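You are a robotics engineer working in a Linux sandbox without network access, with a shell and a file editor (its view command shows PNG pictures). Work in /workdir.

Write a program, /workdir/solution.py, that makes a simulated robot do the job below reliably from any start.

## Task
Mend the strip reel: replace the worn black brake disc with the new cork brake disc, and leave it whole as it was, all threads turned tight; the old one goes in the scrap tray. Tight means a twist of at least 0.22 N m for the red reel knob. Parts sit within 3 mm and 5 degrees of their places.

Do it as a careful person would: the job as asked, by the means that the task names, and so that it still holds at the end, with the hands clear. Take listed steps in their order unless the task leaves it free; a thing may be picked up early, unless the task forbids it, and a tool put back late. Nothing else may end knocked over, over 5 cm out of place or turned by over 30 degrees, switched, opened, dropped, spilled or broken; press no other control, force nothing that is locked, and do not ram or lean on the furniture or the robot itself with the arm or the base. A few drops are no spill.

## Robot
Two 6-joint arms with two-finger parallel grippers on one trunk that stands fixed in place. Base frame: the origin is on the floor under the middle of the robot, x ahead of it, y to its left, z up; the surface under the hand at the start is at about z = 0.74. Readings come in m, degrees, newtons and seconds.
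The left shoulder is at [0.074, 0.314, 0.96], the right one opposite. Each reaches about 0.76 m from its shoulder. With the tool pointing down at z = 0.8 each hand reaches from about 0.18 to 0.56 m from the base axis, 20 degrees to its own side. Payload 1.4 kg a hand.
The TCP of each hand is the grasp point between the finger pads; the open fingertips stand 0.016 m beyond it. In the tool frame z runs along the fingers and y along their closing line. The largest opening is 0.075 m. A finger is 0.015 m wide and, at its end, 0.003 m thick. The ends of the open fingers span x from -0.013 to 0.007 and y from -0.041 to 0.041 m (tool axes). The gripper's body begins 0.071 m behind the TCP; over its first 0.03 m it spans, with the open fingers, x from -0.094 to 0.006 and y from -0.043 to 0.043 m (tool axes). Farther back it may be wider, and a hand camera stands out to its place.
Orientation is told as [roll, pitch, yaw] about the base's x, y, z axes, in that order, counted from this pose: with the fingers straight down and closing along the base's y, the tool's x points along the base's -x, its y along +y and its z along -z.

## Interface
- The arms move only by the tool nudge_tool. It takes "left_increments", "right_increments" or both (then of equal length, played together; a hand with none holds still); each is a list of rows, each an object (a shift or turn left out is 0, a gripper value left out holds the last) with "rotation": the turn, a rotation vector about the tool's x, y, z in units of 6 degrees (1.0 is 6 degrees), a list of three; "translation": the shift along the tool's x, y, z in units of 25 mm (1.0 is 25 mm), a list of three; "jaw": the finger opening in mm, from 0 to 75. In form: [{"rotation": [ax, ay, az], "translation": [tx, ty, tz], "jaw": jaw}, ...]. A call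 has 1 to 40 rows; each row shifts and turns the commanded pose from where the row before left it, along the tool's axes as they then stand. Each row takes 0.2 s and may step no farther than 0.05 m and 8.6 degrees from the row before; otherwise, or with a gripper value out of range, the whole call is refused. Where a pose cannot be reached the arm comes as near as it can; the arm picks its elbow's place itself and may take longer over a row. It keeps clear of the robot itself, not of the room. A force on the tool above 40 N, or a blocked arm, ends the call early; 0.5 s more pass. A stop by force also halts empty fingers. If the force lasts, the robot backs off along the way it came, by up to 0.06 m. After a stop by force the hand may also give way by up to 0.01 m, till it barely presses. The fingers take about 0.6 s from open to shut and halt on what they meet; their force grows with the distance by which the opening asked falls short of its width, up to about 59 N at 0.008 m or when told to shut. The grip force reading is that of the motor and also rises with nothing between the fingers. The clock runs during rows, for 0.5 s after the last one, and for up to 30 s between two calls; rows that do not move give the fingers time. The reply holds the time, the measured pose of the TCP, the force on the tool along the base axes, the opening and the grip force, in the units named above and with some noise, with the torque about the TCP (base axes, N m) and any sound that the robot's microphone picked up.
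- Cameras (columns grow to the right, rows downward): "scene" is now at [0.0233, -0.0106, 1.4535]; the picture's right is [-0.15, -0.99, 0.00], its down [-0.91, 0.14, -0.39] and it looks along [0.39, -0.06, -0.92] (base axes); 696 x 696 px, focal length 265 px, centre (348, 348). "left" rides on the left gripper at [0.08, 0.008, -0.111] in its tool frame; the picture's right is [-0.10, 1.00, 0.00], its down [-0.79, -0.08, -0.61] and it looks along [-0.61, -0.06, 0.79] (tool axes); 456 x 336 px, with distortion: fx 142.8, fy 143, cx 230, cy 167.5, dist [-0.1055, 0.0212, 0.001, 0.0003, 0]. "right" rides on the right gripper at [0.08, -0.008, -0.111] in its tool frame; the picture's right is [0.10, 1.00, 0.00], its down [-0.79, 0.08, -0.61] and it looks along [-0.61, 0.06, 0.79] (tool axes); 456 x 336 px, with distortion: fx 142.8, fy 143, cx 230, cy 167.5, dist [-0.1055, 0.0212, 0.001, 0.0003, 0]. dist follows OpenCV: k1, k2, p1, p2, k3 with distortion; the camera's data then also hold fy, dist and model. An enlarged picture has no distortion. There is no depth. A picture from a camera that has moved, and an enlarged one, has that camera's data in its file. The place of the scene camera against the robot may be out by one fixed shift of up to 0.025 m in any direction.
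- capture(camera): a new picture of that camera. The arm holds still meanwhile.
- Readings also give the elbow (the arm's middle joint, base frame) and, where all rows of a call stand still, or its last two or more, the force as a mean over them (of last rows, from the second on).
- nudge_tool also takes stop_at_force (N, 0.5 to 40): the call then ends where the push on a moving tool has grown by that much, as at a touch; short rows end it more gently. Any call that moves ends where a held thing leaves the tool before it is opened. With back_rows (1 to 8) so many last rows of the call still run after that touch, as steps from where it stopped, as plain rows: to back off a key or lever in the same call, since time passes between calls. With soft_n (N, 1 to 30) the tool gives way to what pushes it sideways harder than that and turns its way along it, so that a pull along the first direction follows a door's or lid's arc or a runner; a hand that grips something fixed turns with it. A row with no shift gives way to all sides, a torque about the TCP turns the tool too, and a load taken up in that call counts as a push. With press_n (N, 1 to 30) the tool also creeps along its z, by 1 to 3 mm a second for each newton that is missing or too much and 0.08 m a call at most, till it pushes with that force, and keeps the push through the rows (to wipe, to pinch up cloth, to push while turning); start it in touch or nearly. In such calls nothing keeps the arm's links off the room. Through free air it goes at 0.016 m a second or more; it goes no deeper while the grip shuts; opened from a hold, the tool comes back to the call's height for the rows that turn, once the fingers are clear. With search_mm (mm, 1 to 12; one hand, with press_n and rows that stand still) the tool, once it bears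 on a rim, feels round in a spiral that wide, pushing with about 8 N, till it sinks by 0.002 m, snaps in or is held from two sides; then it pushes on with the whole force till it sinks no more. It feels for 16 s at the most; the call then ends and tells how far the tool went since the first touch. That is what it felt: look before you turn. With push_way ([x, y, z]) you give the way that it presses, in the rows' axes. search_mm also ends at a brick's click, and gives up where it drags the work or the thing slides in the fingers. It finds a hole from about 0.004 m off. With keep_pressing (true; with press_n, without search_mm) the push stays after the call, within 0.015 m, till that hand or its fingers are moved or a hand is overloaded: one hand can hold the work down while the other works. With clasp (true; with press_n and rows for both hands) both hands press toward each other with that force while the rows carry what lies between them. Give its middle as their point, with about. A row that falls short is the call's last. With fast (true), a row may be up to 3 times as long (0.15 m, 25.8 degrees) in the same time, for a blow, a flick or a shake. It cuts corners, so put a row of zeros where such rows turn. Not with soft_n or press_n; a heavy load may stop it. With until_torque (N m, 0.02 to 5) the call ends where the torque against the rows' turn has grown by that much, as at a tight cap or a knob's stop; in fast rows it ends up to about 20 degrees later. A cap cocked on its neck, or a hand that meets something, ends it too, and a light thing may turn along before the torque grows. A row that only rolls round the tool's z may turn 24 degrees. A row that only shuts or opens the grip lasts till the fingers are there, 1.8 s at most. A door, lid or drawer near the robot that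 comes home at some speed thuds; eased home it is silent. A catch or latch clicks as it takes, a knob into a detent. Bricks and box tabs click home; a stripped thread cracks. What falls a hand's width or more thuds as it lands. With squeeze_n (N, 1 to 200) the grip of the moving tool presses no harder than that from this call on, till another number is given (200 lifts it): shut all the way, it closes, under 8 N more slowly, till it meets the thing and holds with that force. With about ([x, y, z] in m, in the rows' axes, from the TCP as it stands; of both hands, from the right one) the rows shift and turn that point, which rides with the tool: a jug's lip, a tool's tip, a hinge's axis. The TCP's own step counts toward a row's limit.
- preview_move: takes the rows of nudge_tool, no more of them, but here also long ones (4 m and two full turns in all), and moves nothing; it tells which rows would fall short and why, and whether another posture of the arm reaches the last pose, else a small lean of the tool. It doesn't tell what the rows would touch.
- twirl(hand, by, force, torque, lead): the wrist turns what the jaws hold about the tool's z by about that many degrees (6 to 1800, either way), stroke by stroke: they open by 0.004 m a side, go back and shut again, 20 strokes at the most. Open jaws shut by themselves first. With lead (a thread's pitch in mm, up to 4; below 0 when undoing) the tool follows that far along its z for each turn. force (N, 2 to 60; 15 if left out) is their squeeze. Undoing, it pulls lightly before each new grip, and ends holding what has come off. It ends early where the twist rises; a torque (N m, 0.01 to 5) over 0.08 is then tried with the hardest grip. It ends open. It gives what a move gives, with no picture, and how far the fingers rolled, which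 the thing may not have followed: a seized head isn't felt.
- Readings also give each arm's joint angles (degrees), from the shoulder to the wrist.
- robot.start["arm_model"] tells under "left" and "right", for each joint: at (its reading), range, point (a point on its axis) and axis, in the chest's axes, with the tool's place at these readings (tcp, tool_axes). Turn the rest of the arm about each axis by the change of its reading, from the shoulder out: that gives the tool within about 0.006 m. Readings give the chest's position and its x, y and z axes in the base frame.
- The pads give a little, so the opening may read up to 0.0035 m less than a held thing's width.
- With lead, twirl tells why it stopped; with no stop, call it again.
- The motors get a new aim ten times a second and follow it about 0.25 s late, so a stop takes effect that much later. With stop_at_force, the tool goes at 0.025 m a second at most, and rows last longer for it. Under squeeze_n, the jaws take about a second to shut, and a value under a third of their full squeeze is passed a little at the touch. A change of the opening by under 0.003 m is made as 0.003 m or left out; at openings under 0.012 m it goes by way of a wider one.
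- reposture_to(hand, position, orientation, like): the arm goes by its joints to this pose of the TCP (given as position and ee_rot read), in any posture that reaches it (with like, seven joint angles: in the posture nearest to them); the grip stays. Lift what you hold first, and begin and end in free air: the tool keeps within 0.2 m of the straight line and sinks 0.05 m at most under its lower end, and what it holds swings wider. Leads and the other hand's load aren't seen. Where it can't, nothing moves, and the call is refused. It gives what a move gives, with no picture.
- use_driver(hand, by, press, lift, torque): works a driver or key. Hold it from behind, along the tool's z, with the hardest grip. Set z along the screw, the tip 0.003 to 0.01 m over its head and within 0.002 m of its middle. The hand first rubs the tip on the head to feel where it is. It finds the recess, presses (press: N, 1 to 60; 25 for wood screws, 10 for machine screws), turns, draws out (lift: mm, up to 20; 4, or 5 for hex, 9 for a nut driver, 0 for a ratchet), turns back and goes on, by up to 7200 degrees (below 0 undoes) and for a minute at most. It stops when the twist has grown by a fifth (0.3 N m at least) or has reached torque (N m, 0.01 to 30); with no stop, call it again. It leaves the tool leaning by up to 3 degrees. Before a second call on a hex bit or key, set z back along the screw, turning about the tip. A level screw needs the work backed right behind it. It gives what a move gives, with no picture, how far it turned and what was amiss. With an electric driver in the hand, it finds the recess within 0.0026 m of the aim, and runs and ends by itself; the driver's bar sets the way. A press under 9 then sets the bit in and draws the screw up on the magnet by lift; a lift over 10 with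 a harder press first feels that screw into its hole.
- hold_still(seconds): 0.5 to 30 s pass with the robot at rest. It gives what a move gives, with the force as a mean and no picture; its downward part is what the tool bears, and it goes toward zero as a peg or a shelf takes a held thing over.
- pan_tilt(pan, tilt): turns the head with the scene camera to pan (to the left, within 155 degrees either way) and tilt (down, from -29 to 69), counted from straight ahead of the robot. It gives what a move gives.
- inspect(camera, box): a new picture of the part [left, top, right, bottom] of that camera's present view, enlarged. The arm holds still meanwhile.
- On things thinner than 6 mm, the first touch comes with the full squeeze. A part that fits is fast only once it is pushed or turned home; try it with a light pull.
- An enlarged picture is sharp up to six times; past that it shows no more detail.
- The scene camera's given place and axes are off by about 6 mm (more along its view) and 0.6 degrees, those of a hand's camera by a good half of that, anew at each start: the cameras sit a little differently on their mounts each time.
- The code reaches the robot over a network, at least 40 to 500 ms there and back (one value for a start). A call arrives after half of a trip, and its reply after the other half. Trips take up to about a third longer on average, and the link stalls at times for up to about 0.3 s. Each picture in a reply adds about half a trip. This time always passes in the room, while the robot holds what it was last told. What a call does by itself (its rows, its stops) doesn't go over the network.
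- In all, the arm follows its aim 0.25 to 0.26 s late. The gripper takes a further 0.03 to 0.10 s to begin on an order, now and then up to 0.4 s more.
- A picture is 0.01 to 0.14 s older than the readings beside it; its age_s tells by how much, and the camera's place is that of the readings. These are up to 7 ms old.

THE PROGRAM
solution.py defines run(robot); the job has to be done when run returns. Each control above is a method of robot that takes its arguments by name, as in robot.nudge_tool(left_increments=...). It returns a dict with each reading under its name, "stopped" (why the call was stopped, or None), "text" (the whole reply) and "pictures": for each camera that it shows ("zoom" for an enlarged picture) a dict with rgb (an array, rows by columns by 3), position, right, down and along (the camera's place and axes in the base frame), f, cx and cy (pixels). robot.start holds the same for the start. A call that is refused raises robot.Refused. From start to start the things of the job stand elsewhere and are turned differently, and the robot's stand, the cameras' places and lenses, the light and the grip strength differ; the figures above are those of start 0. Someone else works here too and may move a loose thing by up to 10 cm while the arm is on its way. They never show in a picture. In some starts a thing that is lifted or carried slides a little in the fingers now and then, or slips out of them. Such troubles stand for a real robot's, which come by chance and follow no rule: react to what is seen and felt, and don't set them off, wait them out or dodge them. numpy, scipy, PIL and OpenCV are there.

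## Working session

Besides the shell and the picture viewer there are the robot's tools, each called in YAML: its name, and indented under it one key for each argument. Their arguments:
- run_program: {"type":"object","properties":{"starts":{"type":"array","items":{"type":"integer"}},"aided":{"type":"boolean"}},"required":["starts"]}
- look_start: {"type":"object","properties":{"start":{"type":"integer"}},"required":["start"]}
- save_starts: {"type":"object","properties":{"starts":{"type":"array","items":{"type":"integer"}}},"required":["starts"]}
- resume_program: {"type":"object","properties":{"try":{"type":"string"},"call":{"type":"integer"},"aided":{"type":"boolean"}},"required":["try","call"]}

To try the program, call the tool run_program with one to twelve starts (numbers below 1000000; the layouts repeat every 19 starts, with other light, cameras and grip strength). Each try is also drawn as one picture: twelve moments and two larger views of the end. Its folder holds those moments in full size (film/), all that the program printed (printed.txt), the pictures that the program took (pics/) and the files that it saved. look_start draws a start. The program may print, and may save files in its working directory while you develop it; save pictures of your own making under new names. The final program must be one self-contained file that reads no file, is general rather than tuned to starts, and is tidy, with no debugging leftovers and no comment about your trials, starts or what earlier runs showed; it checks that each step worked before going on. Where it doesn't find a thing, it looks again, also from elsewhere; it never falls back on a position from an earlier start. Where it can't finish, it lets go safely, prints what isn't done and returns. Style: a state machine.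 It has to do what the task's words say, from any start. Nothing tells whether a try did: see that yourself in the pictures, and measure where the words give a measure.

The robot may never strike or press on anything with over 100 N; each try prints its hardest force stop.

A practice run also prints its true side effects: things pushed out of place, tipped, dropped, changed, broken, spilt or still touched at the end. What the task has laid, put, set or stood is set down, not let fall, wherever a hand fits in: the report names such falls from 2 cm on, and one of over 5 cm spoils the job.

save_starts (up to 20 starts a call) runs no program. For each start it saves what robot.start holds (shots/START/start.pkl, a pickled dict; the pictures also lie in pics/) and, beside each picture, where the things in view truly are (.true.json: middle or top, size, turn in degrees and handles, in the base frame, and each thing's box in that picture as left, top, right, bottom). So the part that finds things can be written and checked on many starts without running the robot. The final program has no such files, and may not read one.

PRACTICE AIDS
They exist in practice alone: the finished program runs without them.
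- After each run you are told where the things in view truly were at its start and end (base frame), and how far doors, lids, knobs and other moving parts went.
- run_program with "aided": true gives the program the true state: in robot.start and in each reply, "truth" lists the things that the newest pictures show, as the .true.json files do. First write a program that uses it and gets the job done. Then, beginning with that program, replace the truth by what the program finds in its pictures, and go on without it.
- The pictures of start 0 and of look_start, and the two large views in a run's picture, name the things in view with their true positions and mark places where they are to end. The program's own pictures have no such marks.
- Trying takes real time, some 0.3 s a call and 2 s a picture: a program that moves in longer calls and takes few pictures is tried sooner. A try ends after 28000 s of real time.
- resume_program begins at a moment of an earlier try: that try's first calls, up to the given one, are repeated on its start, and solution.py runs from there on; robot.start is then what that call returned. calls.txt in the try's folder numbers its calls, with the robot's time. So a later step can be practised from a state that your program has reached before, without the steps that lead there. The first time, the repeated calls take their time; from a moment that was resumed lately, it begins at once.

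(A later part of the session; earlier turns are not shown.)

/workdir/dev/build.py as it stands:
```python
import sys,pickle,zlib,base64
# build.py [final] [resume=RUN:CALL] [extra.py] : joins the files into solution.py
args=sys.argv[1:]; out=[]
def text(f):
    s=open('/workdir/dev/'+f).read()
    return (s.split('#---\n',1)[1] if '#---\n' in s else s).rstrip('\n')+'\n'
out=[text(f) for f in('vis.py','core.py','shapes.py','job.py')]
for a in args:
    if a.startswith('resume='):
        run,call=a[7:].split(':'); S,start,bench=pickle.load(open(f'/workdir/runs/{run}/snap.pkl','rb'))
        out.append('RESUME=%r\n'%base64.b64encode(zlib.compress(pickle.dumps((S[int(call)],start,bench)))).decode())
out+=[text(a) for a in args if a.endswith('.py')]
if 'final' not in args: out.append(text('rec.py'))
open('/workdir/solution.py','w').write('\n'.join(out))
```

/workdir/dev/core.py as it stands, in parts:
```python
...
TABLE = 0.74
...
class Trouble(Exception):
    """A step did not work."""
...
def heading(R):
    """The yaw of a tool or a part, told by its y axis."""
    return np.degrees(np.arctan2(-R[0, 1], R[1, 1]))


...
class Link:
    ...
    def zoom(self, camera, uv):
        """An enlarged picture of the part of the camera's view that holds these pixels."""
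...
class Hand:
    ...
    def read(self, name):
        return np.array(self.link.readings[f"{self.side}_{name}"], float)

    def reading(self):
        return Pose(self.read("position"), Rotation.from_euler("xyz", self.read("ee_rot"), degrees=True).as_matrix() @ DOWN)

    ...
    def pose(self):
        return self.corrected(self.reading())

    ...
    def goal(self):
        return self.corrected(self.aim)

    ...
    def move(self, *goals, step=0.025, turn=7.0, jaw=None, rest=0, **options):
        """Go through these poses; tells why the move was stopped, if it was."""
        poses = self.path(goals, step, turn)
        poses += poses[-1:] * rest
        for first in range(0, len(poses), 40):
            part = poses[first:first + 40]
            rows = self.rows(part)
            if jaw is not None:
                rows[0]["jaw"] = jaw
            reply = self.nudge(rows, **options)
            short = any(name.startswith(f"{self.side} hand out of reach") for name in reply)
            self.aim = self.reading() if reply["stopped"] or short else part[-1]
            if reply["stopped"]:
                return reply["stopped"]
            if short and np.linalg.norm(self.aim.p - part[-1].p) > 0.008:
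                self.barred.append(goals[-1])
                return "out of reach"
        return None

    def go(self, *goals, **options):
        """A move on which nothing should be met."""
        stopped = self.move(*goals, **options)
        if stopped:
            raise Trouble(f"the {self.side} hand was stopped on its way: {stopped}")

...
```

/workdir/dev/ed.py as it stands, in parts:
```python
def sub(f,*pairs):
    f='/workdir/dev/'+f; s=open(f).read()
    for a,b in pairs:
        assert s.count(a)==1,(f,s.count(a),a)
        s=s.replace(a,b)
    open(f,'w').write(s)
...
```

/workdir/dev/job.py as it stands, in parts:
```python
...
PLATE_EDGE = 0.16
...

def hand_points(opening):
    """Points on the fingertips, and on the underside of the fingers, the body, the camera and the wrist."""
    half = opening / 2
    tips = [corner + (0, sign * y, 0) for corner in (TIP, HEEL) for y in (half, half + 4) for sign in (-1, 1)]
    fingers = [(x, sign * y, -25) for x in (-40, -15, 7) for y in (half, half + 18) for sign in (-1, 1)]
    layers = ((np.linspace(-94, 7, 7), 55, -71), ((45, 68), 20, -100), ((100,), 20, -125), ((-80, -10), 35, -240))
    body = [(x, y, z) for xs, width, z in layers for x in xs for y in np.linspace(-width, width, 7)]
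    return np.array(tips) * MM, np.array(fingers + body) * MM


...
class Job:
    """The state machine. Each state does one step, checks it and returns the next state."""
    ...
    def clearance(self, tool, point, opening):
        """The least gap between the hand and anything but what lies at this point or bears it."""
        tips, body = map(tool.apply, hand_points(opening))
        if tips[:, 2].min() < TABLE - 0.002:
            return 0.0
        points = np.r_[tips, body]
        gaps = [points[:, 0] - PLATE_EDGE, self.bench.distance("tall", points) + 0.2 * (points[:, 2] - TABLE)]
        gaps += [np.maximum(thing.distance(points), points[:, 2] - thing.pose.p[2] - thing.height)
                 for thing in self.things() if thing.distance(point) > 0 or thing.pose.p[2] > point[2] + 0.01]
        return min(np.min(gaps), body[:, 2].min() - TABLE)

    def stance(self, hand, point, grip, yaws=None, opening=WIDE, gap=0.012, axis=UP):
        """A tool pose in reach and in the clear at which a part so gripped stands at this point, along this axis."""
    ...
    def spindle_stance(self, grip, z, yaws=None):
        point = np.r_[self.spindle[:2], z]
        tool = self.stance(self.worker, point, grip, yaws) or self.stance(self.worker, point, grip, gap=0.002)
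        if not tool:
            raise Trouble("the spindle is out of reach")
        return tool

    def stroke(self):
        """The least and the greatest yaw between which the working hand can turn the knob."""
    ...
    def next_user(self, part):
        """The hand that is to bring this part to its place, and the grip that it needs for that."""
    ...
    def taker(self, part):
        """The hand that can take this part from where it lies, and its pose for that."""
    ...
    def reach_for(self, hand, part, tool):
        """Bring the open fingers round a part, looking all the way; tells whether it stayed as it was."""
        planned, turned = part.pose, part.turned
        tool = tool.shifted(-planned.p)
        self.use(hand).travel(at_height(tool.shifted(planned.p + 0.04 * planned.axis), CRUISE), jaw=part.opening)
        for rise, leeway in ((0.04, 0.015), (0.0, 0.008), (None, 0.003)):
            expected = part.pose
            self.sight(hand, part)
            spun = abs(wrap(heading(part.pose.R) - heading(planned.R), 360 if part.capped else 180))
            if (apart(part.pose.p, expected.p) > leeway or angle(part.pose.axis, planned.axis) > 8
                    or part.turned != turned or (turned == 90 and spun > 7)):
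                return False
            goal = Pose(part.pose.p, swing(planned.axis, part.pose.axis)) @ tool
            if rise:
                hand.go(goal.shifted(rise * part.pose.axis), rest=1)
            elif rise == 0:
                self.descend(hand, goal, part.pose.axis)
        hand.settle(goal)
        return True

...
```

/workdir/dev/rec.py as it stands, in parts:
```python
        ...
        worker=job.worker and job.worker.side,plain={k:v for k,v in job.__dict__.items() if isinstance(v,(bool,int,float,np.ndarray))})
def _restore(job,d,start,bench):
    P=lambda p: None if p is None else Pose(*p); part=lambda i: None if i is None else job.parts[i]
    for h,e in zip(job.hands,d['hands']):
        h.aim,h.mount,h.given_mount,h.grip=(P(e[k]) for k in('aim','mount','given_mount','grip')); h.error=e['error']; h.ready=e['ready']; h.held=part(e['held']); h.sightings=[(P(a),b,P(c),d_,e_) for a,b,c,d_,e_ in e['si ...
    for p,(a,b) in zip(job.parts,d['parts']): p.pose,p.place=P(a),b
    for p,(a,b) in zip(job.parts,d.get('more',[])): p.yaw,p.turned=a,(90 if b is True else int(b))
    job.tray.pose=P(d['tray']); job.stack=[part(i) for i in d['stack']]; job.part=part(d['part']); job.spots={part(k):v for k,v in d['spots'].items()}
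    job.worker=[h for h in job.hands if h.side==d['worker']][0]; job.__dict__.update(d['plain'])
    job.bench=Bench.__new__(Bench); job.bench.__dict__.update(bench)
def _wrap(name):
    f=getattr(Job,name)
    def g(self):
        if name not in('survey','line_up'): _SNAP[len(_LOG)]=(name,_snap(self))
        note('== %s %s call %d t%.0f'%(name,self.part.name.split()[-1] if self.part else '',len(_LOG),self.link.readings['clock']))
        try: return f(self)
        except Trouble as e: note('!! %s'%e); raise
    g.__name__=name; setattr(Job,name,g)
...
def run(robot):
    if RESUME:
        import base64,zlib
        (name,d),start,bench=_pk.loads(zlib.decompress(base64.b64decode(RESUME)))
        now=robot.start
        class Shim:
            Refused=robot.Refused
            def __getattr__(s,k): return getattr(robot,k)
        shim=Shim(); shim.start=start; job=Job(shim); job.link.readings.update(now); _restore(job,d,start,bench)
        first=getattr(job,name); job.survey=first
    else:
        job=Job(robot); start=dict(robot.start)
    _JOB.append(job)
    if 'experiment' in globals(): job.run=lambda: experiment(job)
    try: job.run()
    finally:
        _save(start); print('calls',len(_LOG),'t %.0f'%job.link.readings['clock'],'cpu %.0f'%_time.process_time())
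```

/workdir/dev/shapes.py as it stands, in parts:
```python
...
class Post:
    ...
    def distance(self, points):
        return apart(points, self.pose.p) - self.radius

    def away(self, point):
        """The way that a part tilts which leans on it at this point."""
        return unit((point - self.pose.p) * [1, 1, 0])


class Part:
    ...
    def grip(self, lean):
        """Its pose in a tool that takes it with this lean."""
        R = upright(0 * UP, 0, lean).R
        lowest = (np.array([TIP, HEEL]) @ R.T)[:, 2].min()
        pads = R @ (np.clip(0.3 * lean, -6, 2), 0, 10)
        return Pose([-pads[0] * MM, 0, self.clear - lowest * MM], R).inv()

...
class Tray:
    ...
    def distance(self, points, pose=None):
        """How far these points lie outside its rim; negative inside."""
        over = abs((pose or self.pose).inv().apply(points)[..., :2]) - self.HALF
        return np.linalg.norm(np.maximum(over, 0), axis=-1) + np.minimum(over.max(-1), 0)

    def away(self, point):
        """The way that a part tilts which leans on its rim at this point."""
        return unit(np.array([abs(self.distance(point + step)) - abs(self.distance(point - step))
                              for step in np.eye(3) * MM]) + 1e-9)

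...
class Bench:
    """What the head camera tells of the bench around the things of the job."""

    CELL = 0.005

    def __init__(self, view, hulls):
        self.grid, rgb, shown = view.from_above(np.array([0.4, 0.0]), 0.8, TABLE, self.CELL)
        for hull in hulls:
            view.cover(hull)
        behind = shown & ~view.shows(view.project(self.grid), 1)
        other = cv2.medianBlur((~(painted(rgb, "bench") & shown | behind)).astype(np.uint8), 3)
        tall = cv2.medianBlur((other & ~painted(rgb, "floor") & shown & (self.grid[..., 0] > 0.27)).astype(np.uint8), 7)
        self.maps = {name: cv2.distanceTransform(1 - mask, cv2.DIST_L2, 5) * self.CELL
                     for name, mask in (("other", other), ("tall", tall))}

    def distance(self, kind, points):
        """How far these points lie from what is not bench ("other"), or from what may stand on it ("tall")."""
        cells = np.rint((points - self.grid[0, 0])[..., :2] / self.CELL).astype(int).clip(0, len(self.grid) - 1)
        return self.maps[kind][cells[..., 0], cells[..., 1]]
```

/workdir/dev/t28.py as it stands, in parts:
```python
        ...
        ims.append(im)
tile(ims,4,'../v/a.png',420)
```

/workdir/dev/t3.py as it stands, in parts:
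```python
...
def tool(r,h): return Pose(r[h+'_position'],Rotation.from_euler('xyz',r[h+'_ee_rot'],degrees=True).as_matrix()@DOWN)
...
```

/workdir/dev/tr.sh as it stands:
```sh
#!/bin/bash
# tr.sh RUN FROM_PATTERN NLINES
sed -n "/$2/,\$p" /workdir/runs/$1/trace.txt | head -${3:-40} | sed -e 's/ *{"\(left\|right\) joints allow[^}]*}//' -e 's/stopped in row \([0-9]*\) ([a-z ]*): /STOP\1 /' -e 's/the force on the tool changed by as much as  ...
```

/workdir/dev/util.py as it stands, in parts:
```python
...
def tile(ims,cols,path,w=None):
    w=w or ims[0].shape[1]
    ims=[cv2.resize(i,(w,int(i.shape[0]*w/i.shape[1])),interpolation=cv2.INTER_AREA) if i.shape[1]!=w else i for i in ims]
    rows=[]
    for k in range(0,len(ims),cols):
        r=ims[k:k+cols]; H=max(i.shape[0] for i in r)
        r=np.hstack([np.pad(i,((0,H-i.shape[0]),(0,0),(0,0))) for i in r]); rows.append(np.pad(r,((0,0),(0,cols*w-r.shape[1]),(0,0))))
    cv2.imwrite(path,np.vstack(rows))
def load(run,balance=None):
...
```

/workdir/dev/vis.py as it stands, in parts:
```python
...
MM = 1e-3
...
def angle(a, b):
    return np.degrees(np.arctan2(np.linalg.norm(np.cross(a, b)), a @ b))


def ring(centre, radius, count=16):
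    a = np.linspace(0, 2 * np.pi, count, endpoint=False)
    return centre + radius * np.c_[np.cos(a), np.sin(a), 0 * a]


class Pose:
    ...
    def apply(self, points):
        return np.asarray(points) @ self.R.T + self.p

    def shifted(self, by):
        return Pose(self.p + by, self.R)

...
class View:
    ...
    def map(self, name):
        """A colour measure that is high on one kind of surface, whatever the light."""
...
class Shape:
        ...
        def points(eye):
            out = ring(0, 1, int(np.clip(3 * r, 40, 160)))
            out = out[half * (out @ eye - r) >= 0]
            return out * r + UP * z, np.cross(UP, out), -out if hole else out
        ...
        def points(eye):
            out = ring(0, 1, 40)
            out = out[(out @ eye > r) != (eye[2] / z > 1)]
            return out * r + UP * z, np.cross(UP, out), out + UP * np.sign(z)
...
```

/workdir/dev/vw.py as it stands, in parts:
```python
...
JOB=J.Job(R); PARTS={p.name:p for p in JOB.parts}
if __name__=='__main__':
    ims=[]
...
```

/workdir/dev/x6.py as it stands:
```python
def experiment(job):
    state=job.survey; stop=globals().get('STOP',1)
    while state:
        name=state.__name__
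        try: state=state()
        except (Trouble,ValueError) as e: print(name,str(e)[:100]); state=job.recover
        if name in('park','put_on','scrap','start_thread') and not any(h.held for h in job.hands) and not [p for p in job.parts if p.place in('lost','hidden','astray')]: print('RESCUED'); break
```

```bash
cd /workdir/dev; cat ed.py; python3 - <<'E'
from ed import *
sub('job.py',
('''def hand_points(opening):
    """Points on the fingertips, and on the underside of the fingers, the body, the camera and the wrist."""''',
'''def hand_points(opening):
    """Points on the fingertips, on the underside of the fingers, the body and the camera, and round the wrist."""'''),
('''    return np.array(tips) * MM, np.array(fingers + body) * MM''',
'''    return np.array(tips) * MM, np.array(fingers + body) * MM, ring(np.array([-44, 0, -180]), 90) * MM'''),
('''        tips, body = map(tool.apply, hand_points(opening))''','''        tips, body, wrist = map(tool.apply, hand_points(opening))'''),
('''        gaps = [points[:, 0] - PLATE_EDGE, self.bench.distance("tall", points) + 0.2 * (points[:, 2] - TABLE)]
''','''        gaps = [self.bench.headroom(np.r_[points, wrist]).min(), points[:, 0].min() - PLATE_EDGE, body[:, 2].min() - TABLE]
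'''),
('''        gaps += [np.maximum(thing.distance(points), points[:, 2] - thing.pose.p[2] - thing.height)
''','''        gaps += [np.maximum(thing.distance(points), points[:, 2] - thing.pose.p[2] - thing.height).min()
'''),
('''        return min(np.min(gaps), body[:, 2].min() - TABLE)''','''        return min(gaps)'''),
('''            if rise:
                hand.go(goal.shifted(rise * part.pose.axis), rest=1)
            elif rise == 0:''','''            if rise and hand.move(goal.shifted(rise * part.pose.axis), rest=1):
                hand.barred.append(goal)
                raise Trouble(f"the hand does not get to the {part.name}")
            if rise == 0:'''),
)
sub('core.py',
('''            self.aim = self.reading() if reply["stopped"] or short else part[-1]
            if reply["stopped"]:
                return reply["stopped"]
''','''            stopped = reply["stopped"] or next((name for name in reply if " leant on " in name), None)
            self.aim = self.reading() if stopped or short else part[-1]
            if stopped:
                return stopped
'''))
open('shapes.py','a').write('''
    def headroom(self, points):
        """The gap between these points and what stands about: low things, and at the back cards that lean away."""
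        high = points[:, 2] - TABLE
        feet = points - np.outer(high, [self.CARD_LEAN, 0, 0])
        return np.minimum(self.distance("tall", points) + 0.2 * high, np.maximum(self.distance("tall", feet), 0.44 - feet[:, 0]))
''')
sub('shapes.py',('    CELL = 0.005\n','    CELL, CARD_LEAN = 0.005, 0.45\n'))
E
cat > t33.py <<'E'
from util import *
import job as J, importlib.util, types
src=open('rec.py').read(); ns=dict(J.__dict__)
exec(src[src.index('def _restore'):src.index('def _wrap')],ns)
def mk(run,call=None):
    S,start,b=pickle.load(open(f'../runs/{run}/snap.pkl','rb'))
    class R: Refused=Exception
    R.start=start; job=J.Job(R); name,d=S[call if call is not None else sorted(S)[0]]; ns['_restore'](job,d,start,b); return job
if __name__=='__main__':
  for run in sorted(glob.glob('../runs/024_start*')+glob.glob('../runs/015_start*')):
    run=run.split('/')[-1]; job=mk(run); out=[]
    def f(t): return 'None' if t is None else '%4.0f/%2.0f c%.0f'%(J.heading(t.R),J.angle(t.axis,-J.UP),1e3*job.bench.headroom(np.concatenate([t.apply(x) for x in J.hand_points(75)])).min())
    h,g=job.next_user(job.worn); out.append('tray '+h.side[0]+f(job.stance(h,job.tray.pose.p,g)))
    t=job.taker(job.cork); out.append('cork '+t[0].side[0]+f(t[1]))
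    out.append('spindle '+f(job.spindle_stance(job.worn.grip(0),job.worn.seat))); out.append(str(np.round(job.stroke())))
    print(run,int(run.split('start')[1])%19,*out,sep='  ')
E
python3 t33.py
```

```text
def sub(f,*pairs):
    f='/workdir/dev/'+f; s=open(f).read()
    for a,b in pairs:
        assert s.count(a)==1,(f,s.count(a),a)
        s=s.replace(a,b)
    open(f,'w').write(s)
def method(f,name,text):
    """replace (or delete) the method of that name"""
    import re
    f='/workdir/dev/'+f; s=open(f).read()
    m=list(re.finditer(r'^    def %s\(.*?(?=^    def |^    # |^    @|^\S|\Z)'%name,s,re.S|re.M)); assert len(m)==1,(name,len(m))
    m=m[0]; old=m.group(0); tail=old[len(old.rstrip('\n')):]
    s=s[:m.start()]+(text.strip('\n')+tail if text else '')+s[m.end():]
    open(f,'w').write(s)Traceback (most recent call last):
  File "/workdir/dev/t33.py", line 15, in <module>
    out.append('spindle '+f(job.spindle_stance(job.worn.grip(0),job.worn.seat))); out.append(str(np.round(job.stroke())))
                            ~~~~~~~~~~~~~~~~~~^^^^^^^^^^^^^^^^^^^^^^^^^^^^^^^^
  File "/workdir/dev/job.py", line 463, in spindle_stance
    raise Trouble("the spindle is out of reach")
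core.Trouble: the spindle is out of reach
```

```bash
cd /workdir/dev; sed -i "s/    out.append('spindle '/    for p in job.stack[1:]: p.place='hand'\n    out.append('spindle '/" t33.py; python3 t33.py
```

```text
015_start57  0  tray r  30/ 0 c173  cork l -35/ 0 c83  spindle  -16/ 0 c35  [-106.   74.]
015_start58  1  tray l -53/ 0 c131  cork r  16/ 0 c78  spindle  -25/ 0 c25  [-115.   65.]
015_start59  2  tray l -50/ 0 c168  cork r  54/ 0 c227  spindle  -21/ 0 c55  [-111.   69.]
015_start60  3  tray r   5/ 0 c193  cork l -57/ 0 c183  spindle  -35/ 0 c58  [-125.   55.]
015_start61  4  tray l-139/ 0 c189  cork r   5/ 0 c194  spindle  -30/ 0 c97  [-120.   60.]
015_start62  5  tray r   7/ 0 c113  cork r  60/ 0 c282  spindle   29/ 0 c156  [-61. 119.]
015_start63  6  tray l -53/ 0 c229  cork r  21/ 0 c178  spindle  -26/ 0 c83  [-116.   64.]
015_start64  7  tray l-127/ 0 c230  cork l -40/ 0 c153  spindle  -11/ 0 c57  [-101.   79.]
024_start65  8  tray l  45/ 0 c133  cork l -38/ 0 c47  spindle  -19/ 0 c65  [-109.   71.]
024_start66  9  tray l -50/ 0 c134  cork r  26/ 0 c149  spindle  -27/ 0 c50  [-117.   63.]
024_start67  10  tray l  73/ 0 c158  cork r -24/ 0 c169  spindle  -15/ 0 c109  [-105.   75.]
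024_start68  11  tray r  27/ 0 c269  cork l -64/ 0 c210  spindle  -36/ 0 c127  [-126.   54.]
024_start69  12  tray l -52/ 0 c159  cork l -73/ 0 c19  spindle  -21/ 0 c47  [-111.   69.]
024_start70  13  tray r  24/ 0 c75  cork l -62/ 0 c278  spindle  -31/ 0 c112  [-121.   59.]
024_start71  14  tray r  15/ 0 c222  cork r  20/ 0 c324  spindle -107/ 0 c148  [-147.  -92.]
024_start72  15  tray r  26/ 0 c233  cork l -78/ 0 c175  spindle   -9/ 0 c127  [-99.  81.]
024_start73  16  tray r -76/ 0 c104  cork l -33/ 0 c211  spindle  -16/ 0 c47  [-106.   74.]
024_start74  17  tray l-147/ 0 c39  cork r  18/32 c135  spindle  -34/ 0 c79  [-124.   56.]
024_start75  18  tray l -35/ 0 c191  cork l-115/ 0 c211  spindle  -10/ 0 c63  [-100.   80.]
024_start76  0  tray r  31/ 0 c176  cork l -34/ 0 c78  spindle  -15/ 0 c35  [-105.   75.]
```

```bash
cd /workdir/dev; python3 build.py resume=025_start3:162 x6.py
```

```text
(no output)
```

resume_program:
  try: "025_start3"
  call: 162

```text
start 3: the program ran to its end; ended at 388 s after 28 calls; force stops 0; side effects: none; picture: runs/027_start3/film.png
truly, at the start (base frame, m): new cork brake disc middle [0.279, -0.042, 0.745], turned -158.0 degrees; brass coil reel middle [0.377, 0.08, 0.799], turned -90.0 degrees; black star keeper middle [0.377, 0.08, 0.806], turned -90.0 degrees; yellow brake spring middle [0.377, 0.08, 0.828], turned -90.0 degrees; red reel knob middle [0.377, 0.08, 0.848], turned -90.0 degrees; scrap tray top [0.3, -0.283, 0.744], turned -42.0 degrees; scrap tray middle [0.3, -0.283, 0.752], turned -42.0 degrees; strip reel leaflet middle [0.628, 0.046, 0.873], turned -81.0 degrees
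truly, at the end (base frame, m): new cork brake disc middle [0.279, -0.042, 0.745], turned -158.0 degrees; brass coil reel middle [0.377, 0.08, 0.799], turned -90.0 degrees; black star keeper middle [0.461, 0.412, 0.752], turned 7.0 degrees; yellow brake spring middle [0.312, 0.381, 0.75], turned -35.0 degrees; red reel knob middle [0.27, 0.173, 0.75], turned 68.0 degrees; scrap tray top [0.3, -0.283, 0.744], turned -42.0 degrees; white plug middle [0.201, -0.592, 0.747], turned 0.0 degrees; yellow plug middle [0.285, -0.592, 0.747], turned 0.0 degrees; scrap tray middle [0.3, -0.283, 0.752], turned -42.0 degrees; strip reel leaflet middle [0.628, 0.046, 0.873], turned -81.0 degrees
RESCUED
calls 28 t 387 cpu 10
```

```bash
cd /workdir/dev; ./tr.sh 027_start3 '==' 45 170; python3 build.py resume=025_start1:196 x6.py
```

```text
== seek keeper call 0 t338
 #1 t340 l n3 p [430.3 170.1 905.2] yaw -19.5 F [-0.9, 0.8, -0.1] Tz 0.03 w 75.0 0.1 
 fit v1 keeper [424.6 149.3 776.7] d [ 2.3 8.4 36.7] tilt [23.3 22.8] yaw -25 
== pick_up keeper call 3 t340
 #4 t351 l n22 p [343.5 208.9 889.6] yaw -132.9 F [1.0, 0.0, -0.2] Tz 0.0 w 64.9 0.1 
 fit v2 keeper [421.7 150.1 776.3] d [-3. 0.8 -0.4] tilt [24. 22.8] yaw -25 
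 #6 t354 l n6 p [450.3 176.8 831.6] yaw -133.2 F [-0.7, 0.7, -0.8] Tz 0.02 w 64.9 0.1 
 fit v3 keeper [424.1 149.9 778. ] d [ 2.4 -0.2 1.7] tilt [22.9 23.4] yaw -24 
 #8 t356 l n2 p [446.9 174.9 822.3] yaw -132.8 F [1.7, 0.1, -1.6] Tz 0.0 w 64.9 0.1 
 #9 t357 l n2 p [446.6 172.9 821.2] yaw -132.5 F [2.0, 0.5, -0.5] Tz 0.03 w 64.9 0.1 
 #10 t358 l n2 p [447.4 172.7 822.7] yaw -132.5 F [0.6, -0.5, 0.5] Tz 0.01 w 64.9 0.1 
 #11 t360 l n8 sf6 p [436. 161.6 798.9] yaw -132.6 F [-1.5, 0.1, 0.6] Tz 0.0 w 64.9 0.1 
 #12 t361 l n2 p [435.1 161.1 797.5] yaw -132.6 F [-0.9, 0.9, -0.5] Tz -0.02 w 64.9 0.1 
 fit v4 keeper [423.2 148.7 777.9] d [-1. -1.2 -0.1] tilt [23.6 22. ] yaw -25 
 #14 t363 l n2 p [435.4 158.2 798.2] yaw -133.4 F [1.7, -1.4, -0.2] Tz -0.03 w 64.9 0.0 
 #15 t364 l n2 p [432.8 160.5 797.6] yaw -133.2 F [0.1, 0.4, -1.5] Tz 0.02 w 64.9 0.0 
 #16 t365 l n2 p [434.8 158.2 797.8] yaw -133.7 F [1.2, -0.4, 0.7] Tz -0.01 w 64.9 0.1 
 #17 t367 l n2 {'squeeze_n': 30} p [434.5 158.9 798. ] yaw -133.7 F [1.1, -0.3, -0.7] Tz 0.01 w 45.3 26.4 
 #18 t370 l n13 p [435.3 158.2 887.3] yaw -133.8 F [-0.7, -0.6, -0.6] Tz -0.01 w 45.1 28.2 
 fit v5 keeper [424.4 148. 866.2] d [ 0.5 -0.1 -0.7] tilt [22.6 21. ] yaw -30 
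 #20 t373 l n7 p [424.2 148.7 887.7] yaw -133.1 F [0.9, -0.6, -0.4] Tz 0.0 w 45.1 28.8 
== park keeper call 20 t373
 #21 t378 l n22 p [457. 416.1 889.5] yaw -33.9 F [0.4, -0.1, -0.8] Tz -0.02 w 45.1 28.0 
 #22 t380 l n5 p [456.4 415.3 801.3] yaw -33.8 F [-0.4, 0.8, 0.4] Tz 0.02 w 45.1 28.2 
 fit v6 keeper [457.7 414.7 776. ] d [-0.1 0.1 0.2] tilt [ 0.2 -0.2] yaw 67 
 #24 t381 l n2 p [456.7 416. 795.9] yaw -33.8 F [-0.4, -0.5, 0.2] Tz 0.0 w 45.1 28.1 
 #25 t384 l n16 sf4 p [456.4 416. 765.2] yaw -33.7 F [0.4, -1.0, 0.9] Tz -0.04 w 45.1 28.0 STOP13 force
 #26 t386 l n2 p [456.4 416. 765. ] yaw -33.7 F [-0.9, -0.2, 1.0] Tz 0.04 w 64.0 0.0 
 #27 t387 l n6 p [457.3 415.7 808.2] yaw -33.7 F [-0.5, 0.1, -0.9] Tz 0.01 w 64.0 0.1 
 fit v7 keeper [457. 416. 740.2] d [-0.7 0.8 0.2] tilt [ 1.6 -1. ] yaw 67 
```

resume_program:
  try: "025_start1"
  call: 196

```text
start 1: the program ran to its end; ended at 449 s after 26 calls; force stops 0; side effects: none; picture: runs/028_start1/film.png
truly, at the start (base frame, m): new cork brake disc middle [0.473, -0.183, 0.745], turned -26.0 degrees; brass coil reel middle [0.427, 0.13, 0.799], turned -90.0 degrees; black star keeper middle [0.427, 0.13, 0.806], turned -90.0 degrees; yellow brake spring middle [0.427, 0.13, 0.828], turned -90.0 degrees; red reel knob middle [0.427, 0.13, 0.848], turned -90.0 degrees; scrap tray top [0.311, -0.014, 0.744], turned 46.0 degrees; scrap tray middle [0.311, -0.014, 0.752], turned 46.0 degrees; strip reel leaflet middle [0.638, 0.166, 0.873], turned -97.0 degrees
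truly, at the end (base frame, m): new cork brake disc middle [0.473, -0.183, 0.745], turned -26.0 degrees; brass coil reel middle [0.405, 0.306, 0.752], turned -67.0 degrees; black star keeper middle [0.313, 0.453, 0.752], turned -33.0 degrees; yellow brake spring middle [0.462, 0.423, 0.75], turned -51.0 degrees; red reel knob middle [0.317, 0.202, 0.75], turned 101.0 degrees; worn black brake disc middle [0.308, -0.015, 0.749], turned -43.0 degrees; scrap tray top [0.312, -0.015, 0.744], turned 46.0 degrees; scrap tray middle [0.312, -0.015, 0.752], turned 46.0 degrees; white plug middle [0.251, -0.542, 0.747], turned 0.0 degrees; yellow plug middle [0.335, -0.542, 0.747], turned 0.0 degrees; strip reel leaflet middle [0.638, 0.166, 0.873], turned -97.0 degrees
RESCUED
calls 26 t 448 cpu 9
```

```bash
cd /workdir/dev; python3 - <<'E'
from ed import *
sub('build.py',('''for a in args:
    if a.startswith('resume='):
        run,call=a[7:].split(':'); S,start,bench=pickle.load(open(f'/workdir/runs/{run}/snap.pkl','rb'))
        out.append('RESUME=%r\\n'%base64.b64encode(zlib.compress(pickle.dumps((S[int(call)],start,bench)))).decode())
''','''res=[]
for a in args:
    if a.startswith('resume='):
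        run,calls=a[7:].split(':'); S,start,bench=pickle.load(open(f'/workdir/runs/{run}/snap.pkl','rb'))
        import numpy as np
        for p in start['pictures'].values(): pass
        res.append(([S[int(c)] for c in calls.split(',')],start,bench))
if res: out.append('RESUME=%r\\n'%base64.b64encode(zlib.compress(pickle.dumps(res))).decode())
'''))
sub('rec.py',('''        (name,d),start,bench=_pk.loads(zlib.decompress(base64.b64decode(RESUME)))
        now=robot.start
''','''        now=robot.start
        (name,d),start,bench=min([(s,st,b) for ss,st,b in _pk.loads(zlib.decompress(base64.b64decode(RESUME))) for s in ss],
            key=lambda e: sum(np.linalg.norm(h['aim'][0]-now[k+'_position']) for h,k in zip(e[0][1]['hands'],('left','right'))))
'''))
E
python3 build.py resume=025_start2:117,312 resume=025_start6:192 resume=025_start7:126,170,308 resume=025_start9:141 x6.py; ls -la ../solution.py
```

```text
-rw-r--r-- 1 agent agent 9699401 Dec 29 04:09 ../solution.py
```

resume_program:
  try: "025_start2"
  call: 117

```text
start 2: the program ran to its end; ended at 337 s after 23 calls; force stops 0; side effects: none; picture: runs/029_start2/film.png
truly, at the start (base frame, m): new cork brake disc middle [0.251, -0.21, 0.745], turned 169.0 degrees; brass coil reel middle [0.377, 0.18, 0.799], turned -90.0 degrees; black star keeper middle [0.377, 0.18, 0.806], turned -90.0 degrees; yellow brake spring middle [0.377, 0.18, 0.828], turned -90.0 degrees; red reel knob middle [0.377, 0.18, 0.848], turned -90.0 degrees; scrap tray top [0.313, 0.005, 0.744], turned -14.0 degrees; scrap tray middle [0.313, 0.005, 0.752], turned -14.0 degrees; strip reel leaflet middle [0.624, 0.152, 0.873], turned -77.0 degrees
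truly, at the end (base frame, m): new cork brake disc middle [0.251, -0.21, 0.745], turned 169.0 degrees; brass coil reel middle [0.377, 0.18, 0.799], turned -90.0 degrees; black star keeper middle [0.377, 0.18, 0.806], turned -90.0 degrees; yellow brake spring middle [0.377, 0.18, 0.828], turned -93.0 degrees; red reel knob middle [0.265, 0.251, 0.75], turned -151.0 degrees; scrap tray top [0.313, 0.005, 0.744], turned -14.0 degrees; white plug middle [0.201, -0.492, 0.747], turned 0.0 degrees; yellow plug middle [0.285, -0.492, 0.747], turned 0.0 degrees; scrap tray middle [0.313, 0.005, 0.752], turned -14.0 degrees; strip reel leaflet middle [0.624, 0.152, 0.873], turned -77.0 degrees
RESCUED
calls 23 t 336 cpu 12
```

resume_program:
  try: "025_start6"
  call: 192

```text
start 6: the program ran to its end; ended at 472 s after 24 calls; force stops 0; side effects: none; picture: runs/030_start6/film.png
truly, at the start (base frame, m): new cork brake disc middle [0.379, -0.168, 0.745], turned 100.0 degrees; brass coil reel middle [0.427, 0.13, 0.799], turned -90.0 degrees; black star keeper middle [0.427, 0.13, 0.806], turned -90.0 degrees; yellow brake spring middle [0.427, 0.13, 0.828], turned -90.0 degrees; red reel knob middle [0.427, 0.13, 0.848], turned -90.0 degrees; scrap tray top [0.291, 0.014, 0.744], turned 9.0 degrees; scrap tray middle [0.291, 0.014, 0.752], turned 9.0 degrees; strip reel leaflet middle [0.701, 0.19, 0.873], turned -93.0 degrees
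truly, at the end (base frame, m): new cork brake disc middle [0.379, -0.168, 0.745], turned 100.0 degrees; brass coil reel middle [0.381, 0.297, 0.752], turned -45.0 degrees; black star keeper middle [0.44, 0.459, 0.752], turned -41.0 degrees; yellow brake spring middle [0.501, 0.237, 0.75], turned -68.0 degrees; red reel knob middle [0.308, 0.199, 0.75], turned -93.0 degrees; worn black brake disc middle [0.427, 0.129, 0.781], turned -93.0 degrees; scrap tray top [0.291, 0.014, 0.744], turned 9.0 degrees; white plug middle [0.251, -0.542, 0.747], turned 0.0 degrees; yellow plug middle [0.335, -0.542, 0.747], turned 0.0 degrees; scrap tray middle [0.291, 0.014, 0.752], turned 9.0 degrees; strip reel leaflet middle [0.701, 0.19, 0.873], turned -93.0 degrees
RESCUED
calls 24 t 472 cpu 3
```

resume_program:
  try: "025_start7"
  call: 126

```text
start 7: the program did not end by itself; ended at 6026 s after 2815 calls; force stops 0; side effects: none; picture: runs/031_start7/film.png
truly, at the start (base frame, m): new cork brake disc middle [0.341, 0.068, 0.745], turned 25.0 degrees; brass coil reel middle [0.427, 0.23, 0.799], turned -90.0 degrees; black star keeper middle [0.427, 0.23, 0.806], turned -90.0 degrees; red reel knob middle [0.427, 0.23, 0.848], turned -90.0 degrees; scrap tray top [0.325, -0.104, 0.744], turned -135.0 degrees; yellow plug middle [0.335, -0.442, 0.747], turned 1.0 degrees; scrap tray middle [0.325, -0.104, 0.752], turned -135.0 degrees; white plug middle [0.251, -0.442, 0.747], turned 1.0 degrees; strip reel leaflet middle [0.678, 0.181, 0.873], turned -85.0 degrees
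truly, at the end (base frame, m):
```

resume_program:
  try: "025_start9"
  call: 141

```text
start 9: the program ran to its end; ended at 848 s after 157 calls; force stops 0; side effects: none; picture: runs/032_start9/film.png
truly, at the start (base frame, m): new cork brake disc middle [0.358, -0.157, 0.745], turned -4.0 degrees; brass coil reel middle [0.377, 0.13, 0.799], turned -90.0 degrees; black star keeper middle [0.377, 0.13, 0.806], turned -90.0 degrees; yellow brake spring middle [0.377, 0.13, 0.828], turned -90.0 degrees; red reel knob middle [0.377, 0.13, 0.848], turned -90.0 degrees; scrap tray top [0.344, -0.035, 0.744], turned -27.0 degrees; scrap tray middle [0.344, -0.035, 0.752], turned -27.0 degrees; strip reel leaflet middle [0.605, 0.212, 0.873], turned -81.0 degrees
truly, at the end (base frame, m): new cork brake disc middle [0.358, -0.157, 0.745], turned -4.0 degrees; brass coil reel middle [0.377, 0.13, 0.799], turned -90.0 degrees; black star keeper middle [0.377, 0.13, 0.806], turned -90.0 degrees; yellow brake spring middle [0.246, 0.265, 0.75], turned -7.0 degrees; red reel knob middle [0.262, 0.201, 0.75], turned 93.0 degrees; scrap tray top [0.344, -0.035, 0.744], turned -27.0 degrees; white plug middle [0.201, -0.542, 0.747], turned 0.0 degrees; yellow plug middle [0.285, -0.542, 0.747], turned 0.0 degrees; scrap tray middle [0.344, -0.035, 0.752], turned -27.0 degrees; strip reel leaflet middle [0.605, 0.212, 0.873], turned -81.0 degrees
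park something lies where the yellow brake spring was to go
RESCUED
calls 157 t 847 cpu 311
```

```bash
cd /workdir/dev; ls ../runs/031_start7 ../runs/032_start9; head -c 1500 ../runs/031_start7/printed.txt; echo; sed -n '120,150p' ../runs/031_start7/calls.txt | cut -c1-150; test -f ../runs/031_start7/trace.txt && ./tr.sh 031_start7 '==' 60 170
```

```text
../runs/031_start7:
calls.txt
film
film.png
pics
printed.txt
solution.py

../runs/032_start9:
calls.txt
film
film.png
log.pkl
pics
printed.txt
snap.pkl
solution.py
trace.txt

120 267.1 s nudge_tool
121 267.1 s inspect
122 268.9 s nudge_tool
123 269.0 s capture
124 269.1 s capture
125 272.7 s nudge_tool
126 274.1 s nudge_tool
127 278.0 s nudge_tool
128 278.1 s inspect
129 278.3 s inspect
130 282.2 s nudge_tool
131 282.3 s inspect
132 282.5 s inspect
133 286.4 s nudge_tool
134 286.5 s inspect
135 286.7 s inspect
136 290.6 s nudge_tool
137 290.7 s inspect
138 290.9 s inspect
139 295.0 s nudge_tool
140 295.0 s inspect
141 295.2 s inspect
142 299.1 s nudge_tool
143 299.2 s inspect
144 299.4 s inspect
145 303.3 s nudge_tool
146 303.4 s inspect
147 303.6 s inspect
148 307.5 s nudge_tool
149 307.6 s inspect
150 307.8 s inspect
```

```bash
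cd /workdir/dev; grep -E '^==|!!|fit ' ../runs/032_start9/trace.txt | cut -c1-130 | head -120
```

```text
== seek spring call 0 t339
   fit v5 spring NONE  
   fit v6 spring NONE  
   fit v7 spring NONE  
   fit v8 spring NONE  
   fit v10 spring NONE  
   fit v11 spring NONE  
   fit v12 spring NONE  
   fit v13 spring NONE  
   fit v15 spring NONE  
   fit v16 spring NONE  
   fit v17 spring NONE  
   fit v18 spring NONE  
   fit v20 spring NONE  
   fit v21 spring NONE  
   fit v22 spring NONE  
   fit v23 spring NONE  
   fit v25 spring NONE  
   fit v26 spring NONE  
   fit v27 spring NONE  
   fit v28 spring NONE  
   fit v30 spring NONE  
   fit v31 spring NONE  
   fit v32 spring NONE  
   fit v33 spring NONE  
   fit v35 spring NONE  
   fit v36 spring NONE  
   fit v37 spring NONE  
   fit v38 spring NONE  
   fit v40 spring NONE  
   fit v41 spring NONE  
   fit v42 spring NONE  
   fit v43 spring NONE  
   fit v45 spring NONE  
   fit v46 spring NONE  
   fit v47 spring NONE  
   fit v48 spring NONE  
   fit v50 spring NONE  
   fit v51 spring NONE  
   fit v52 spring NONE  
   fit v53 spring NONE  
   fit v55 spring NONE  
   fit v56 spring NONE  
   fit v57 spring NONE  
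   fit v58 spring NONE  
   fit v60 spring NONE  
   fit v61 spring NONE  
   fit v62 spring NONE  
   fit v63 spring NONE  
   fit v66 spring NONE  
   fit v67 spring NONE  
   fit v68 spring NONE  
   fit v71 spring NONE  
   fit v72 spring NONE  
   fit v74 spring NONE  
   fit v75 spring NONE  
   fit v76 spring NONE  
   fit v79 spring [189.7 294.3 742. ] d [-0.9  0.3  2. ] tilt [ 0. -0.] yaw -65 TURNED 90 
== pick_up spring call 111 t754
   fit v80 spring [190.3 288.3 751.2] d [ 0.6 -6.  11.2] tilt [ 0. -0.] yaw -65 TURNED 90 
   fit v81 spring [189.5 289.2 750.2] d [-0.8  0.9 10.2] tilt [-0.  0.] yaw -64 TURNED 90 
   fit v82 spring [189.6 290.2 748.5] d [0.1 1.  8.5] tilt [-0.  0.] yaw -65 TURNED 90 
== park spring call 122 t778
   fit v83 spring [278.1 416.3 750.1] d [ 0.6 -0.7 10.1] tilt [-0. -0.] yaw -103 TURNED 90 
== stand_up spring call 129 t792
   fit v84 spring [276.9 421.1 733.3] d [-1.2  4.8 -6.7] tilt [-0. -0.] yaw -103 TURNED 90 
   fit v85 spring [277.3 419.5 732.5] d [ 0.4 -1.6 -7.5] tilt [-0. -0.] yaw -103 TURNED 90 
   fit v86 spring NONE TURNED 90 
   fit v87 spring [278.3 420.7 731.4] d [ 0.5  4.7 -8.6] tilt [-0. -0.] yaw -103 TURNED 90 
   fit v88 spring NONE TURNED 90 
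   fit v89 spring [276.5 421.9 733.4] d [ 0.7  1.9 -6.6] tilt [-0. -0.] yaw -103 TURNED 90 
   fit v90 spring [276.6 422.  733.2] d [ 0.   0.1 -6.8] tilt [-0. -0.] yaw -103 TURNED 90 
== park spring call 146 t823
!! something lies where the yellow brake spring was to go
== recover spring call 150 t833
== park spring call 150 t833
   fit v91 spring [250.2 263.9 745.4] d [ 0.8 -1.6  5.4] tilt [-0.1  1. ] yaw 60  
```

```bash
cd /workdir/dev; python3 - <<'E'
from ed import *
open('x6.py','w').write('''def experiment(job):
    state=job.survey
    for _ in range(25):
        name=state.__name__
        try: state=state()
        except (Trouble,ValueError) as e: print(name,str(e)[:100]); state=job.recover
        if state is None or len(_LOG)>300: break
        if name in('park','put_on','scrap','start_thread') and not any(h.held for h in job.hands) and not [p for p in job.parts if p.place in('lost','hidden','astray')]: print('RESCUED'); break
''')
E
ls ../runs/031_start7/pics | head -30; ls ../runs/031_start7/pics | wc -l
```

```text
1000_zoom.json
1000_zoom.png
1002_zoom.json
1002_zoom.png
1004_zoom.json
1004_zoom.png
1006_zoom.json
1006_zoom.png
1008_zoom.json
1008_zoom.png
1010_zoom.json
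1010_zoom.png
1012_zoom.json
1012_zoom.png
1014_zoom.json
1014_zoom.png
1016_zoom.json
1016_zoom.png
1018_zoom.json
1018_zoom.png
1020_zoom.json
1020_zoom.png
1022_zoom.json
1022_zoom.png
1024_zoom.json
1024_zoom.png
1026_zoom.json
1026_zoom.png
1028_zoom.json
1028_zoom.png
2824
```

```bash
cd /workdir/dev; ls ../runs/031_start7/pics/*zoom.png | sed 's/.*\///' | sort -n | head -12 | tr '\n' ' '; python3 - <<'E'
from util import *
fs=sorted(glob.glob('../runs/031_start7/pics/*zoom.png'),key=lambda f:int(f.split('/')[-1].split('_')[0]))
fs=[f for f in fs if int(f.split('/')[-1].split('_')[0])>0]
ims=[]
for f in fs[:8]:
    im=cv2.imread(f); k=330/max(im.shape[:2]); im=cv2.resize(im,None,fx=k,fy=k); cv2.putText(im,f.split('/')[-1],(3,14),0,.45,(0,255,255)); ims.append(np.pad(im,((0,0),(0,330-im.shape[1]),(0,0))))
tile(ims,4,'../v/a.png')
E
```

```text
159_zoom.png 160_zoom.png 162_zoom.png 163_zoom.png 166_zoom.png 167_zoom.png 169_zoom.png 170_zoom.png 172_zoom.png 173_zoom.png 175_zoom.png 176_zoom.png 
```

View /workdir/v/a.png

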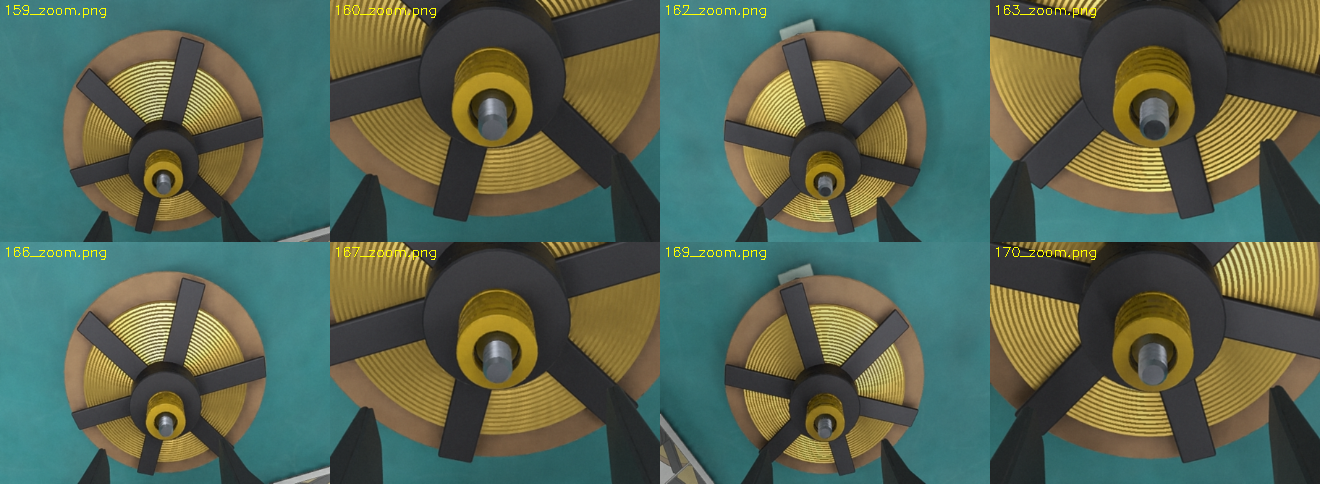

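```bash
cd /workdir/dev; python3 - <<'E'
from util import *
fs=sorted(glob.glob('../runs/031_start7/pics/*zoom.png'),key=lambda f:int(f.split('/')[-1].split('_')[0]))
ims=[]
print([f.split('/')[-1][:-9] for f in fs[:70]])
for f in fs[16:28]+fs[300:306]:
    im=cv2.imread(f); k=220/max(im.shape[:2]); im=cv2.resize(im,None,fx=k,fy=k); cv2.putText(im,f.split('/')[-1],(3,14),0,.45,(0,255,255)); ims.append(np.pad(im,((0,0),(0,220-im.shape[1]),(0,0))))
tile(ims,6,'../v/a.png')
E
sed -n '150,200p' ../runs/031_start7/calls.txt | awk '{printf "%s:%s:%s ",$1,$2,substr($4,1,5)}'
```

```text
['159', '160', '162', '163', '166', '167', '169', '170', '172', '173', '175', '176', '179', '180', '182', '183', '185', '187', '189', '194', '196', '197', '199', '201', '203', '206', '208', '210', '212', '214', '217', '219', '221', '223', '225', '228', '230', '232', '234', '236', '238', '241', '243', '245', '247', '249', '251', '254', '256', '258', '260', '262', '264', '267', '269', '271', '273', '275', '277', '280', '282', '284', '286', '288', '290', '292', '295', '297', '299', '301']
150:307.8:inspe 151:311.9:nudge 152:312.0:inspe 153:313.9:nudge 154:313.9:inspe 155:316.2:nudge 156:316.3:inspe 157:320.6:nudge 158:321.7:pan_t 159:321.8:captu 160:321.9:inspe 161:325.3:nudge 162:325.4:inspe 163:325.5:inspe 164:331.0:nudge 165:331.1:inspe 166:335.6:nudge 167:335.7:inspe 168:338.2:nudge 169:338.3:inspe 170:343.2:nudge 171:343.3:inspe 172:347.9:nudge 173:348.0:inspe 174:350.4:nudge 175:350.5:inspe 176:355.4:nudge 177:355.5:inspe 178:360.0:nudge 179:360.1:inspe 180:362.5:nudge 181:362.6:inspe 182:367.5:nudge 183:367.6:inspe 184:372.1:nudge 185:372.2:inspe 186:374.5:nudge 187:374.6:inspe 188:379.6:nudge 189:379.6:inspe 190:384.2:nudge 191:384.3:inspe 192:386.8:nudge 193:386.8:inspe 194:391.7:nudge 195:391.8:inspe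 196:396.3:nudge 197:396.4:inspe 198:398.9:nudge 199:398.9:inspe 200:403.9:nudge 
```

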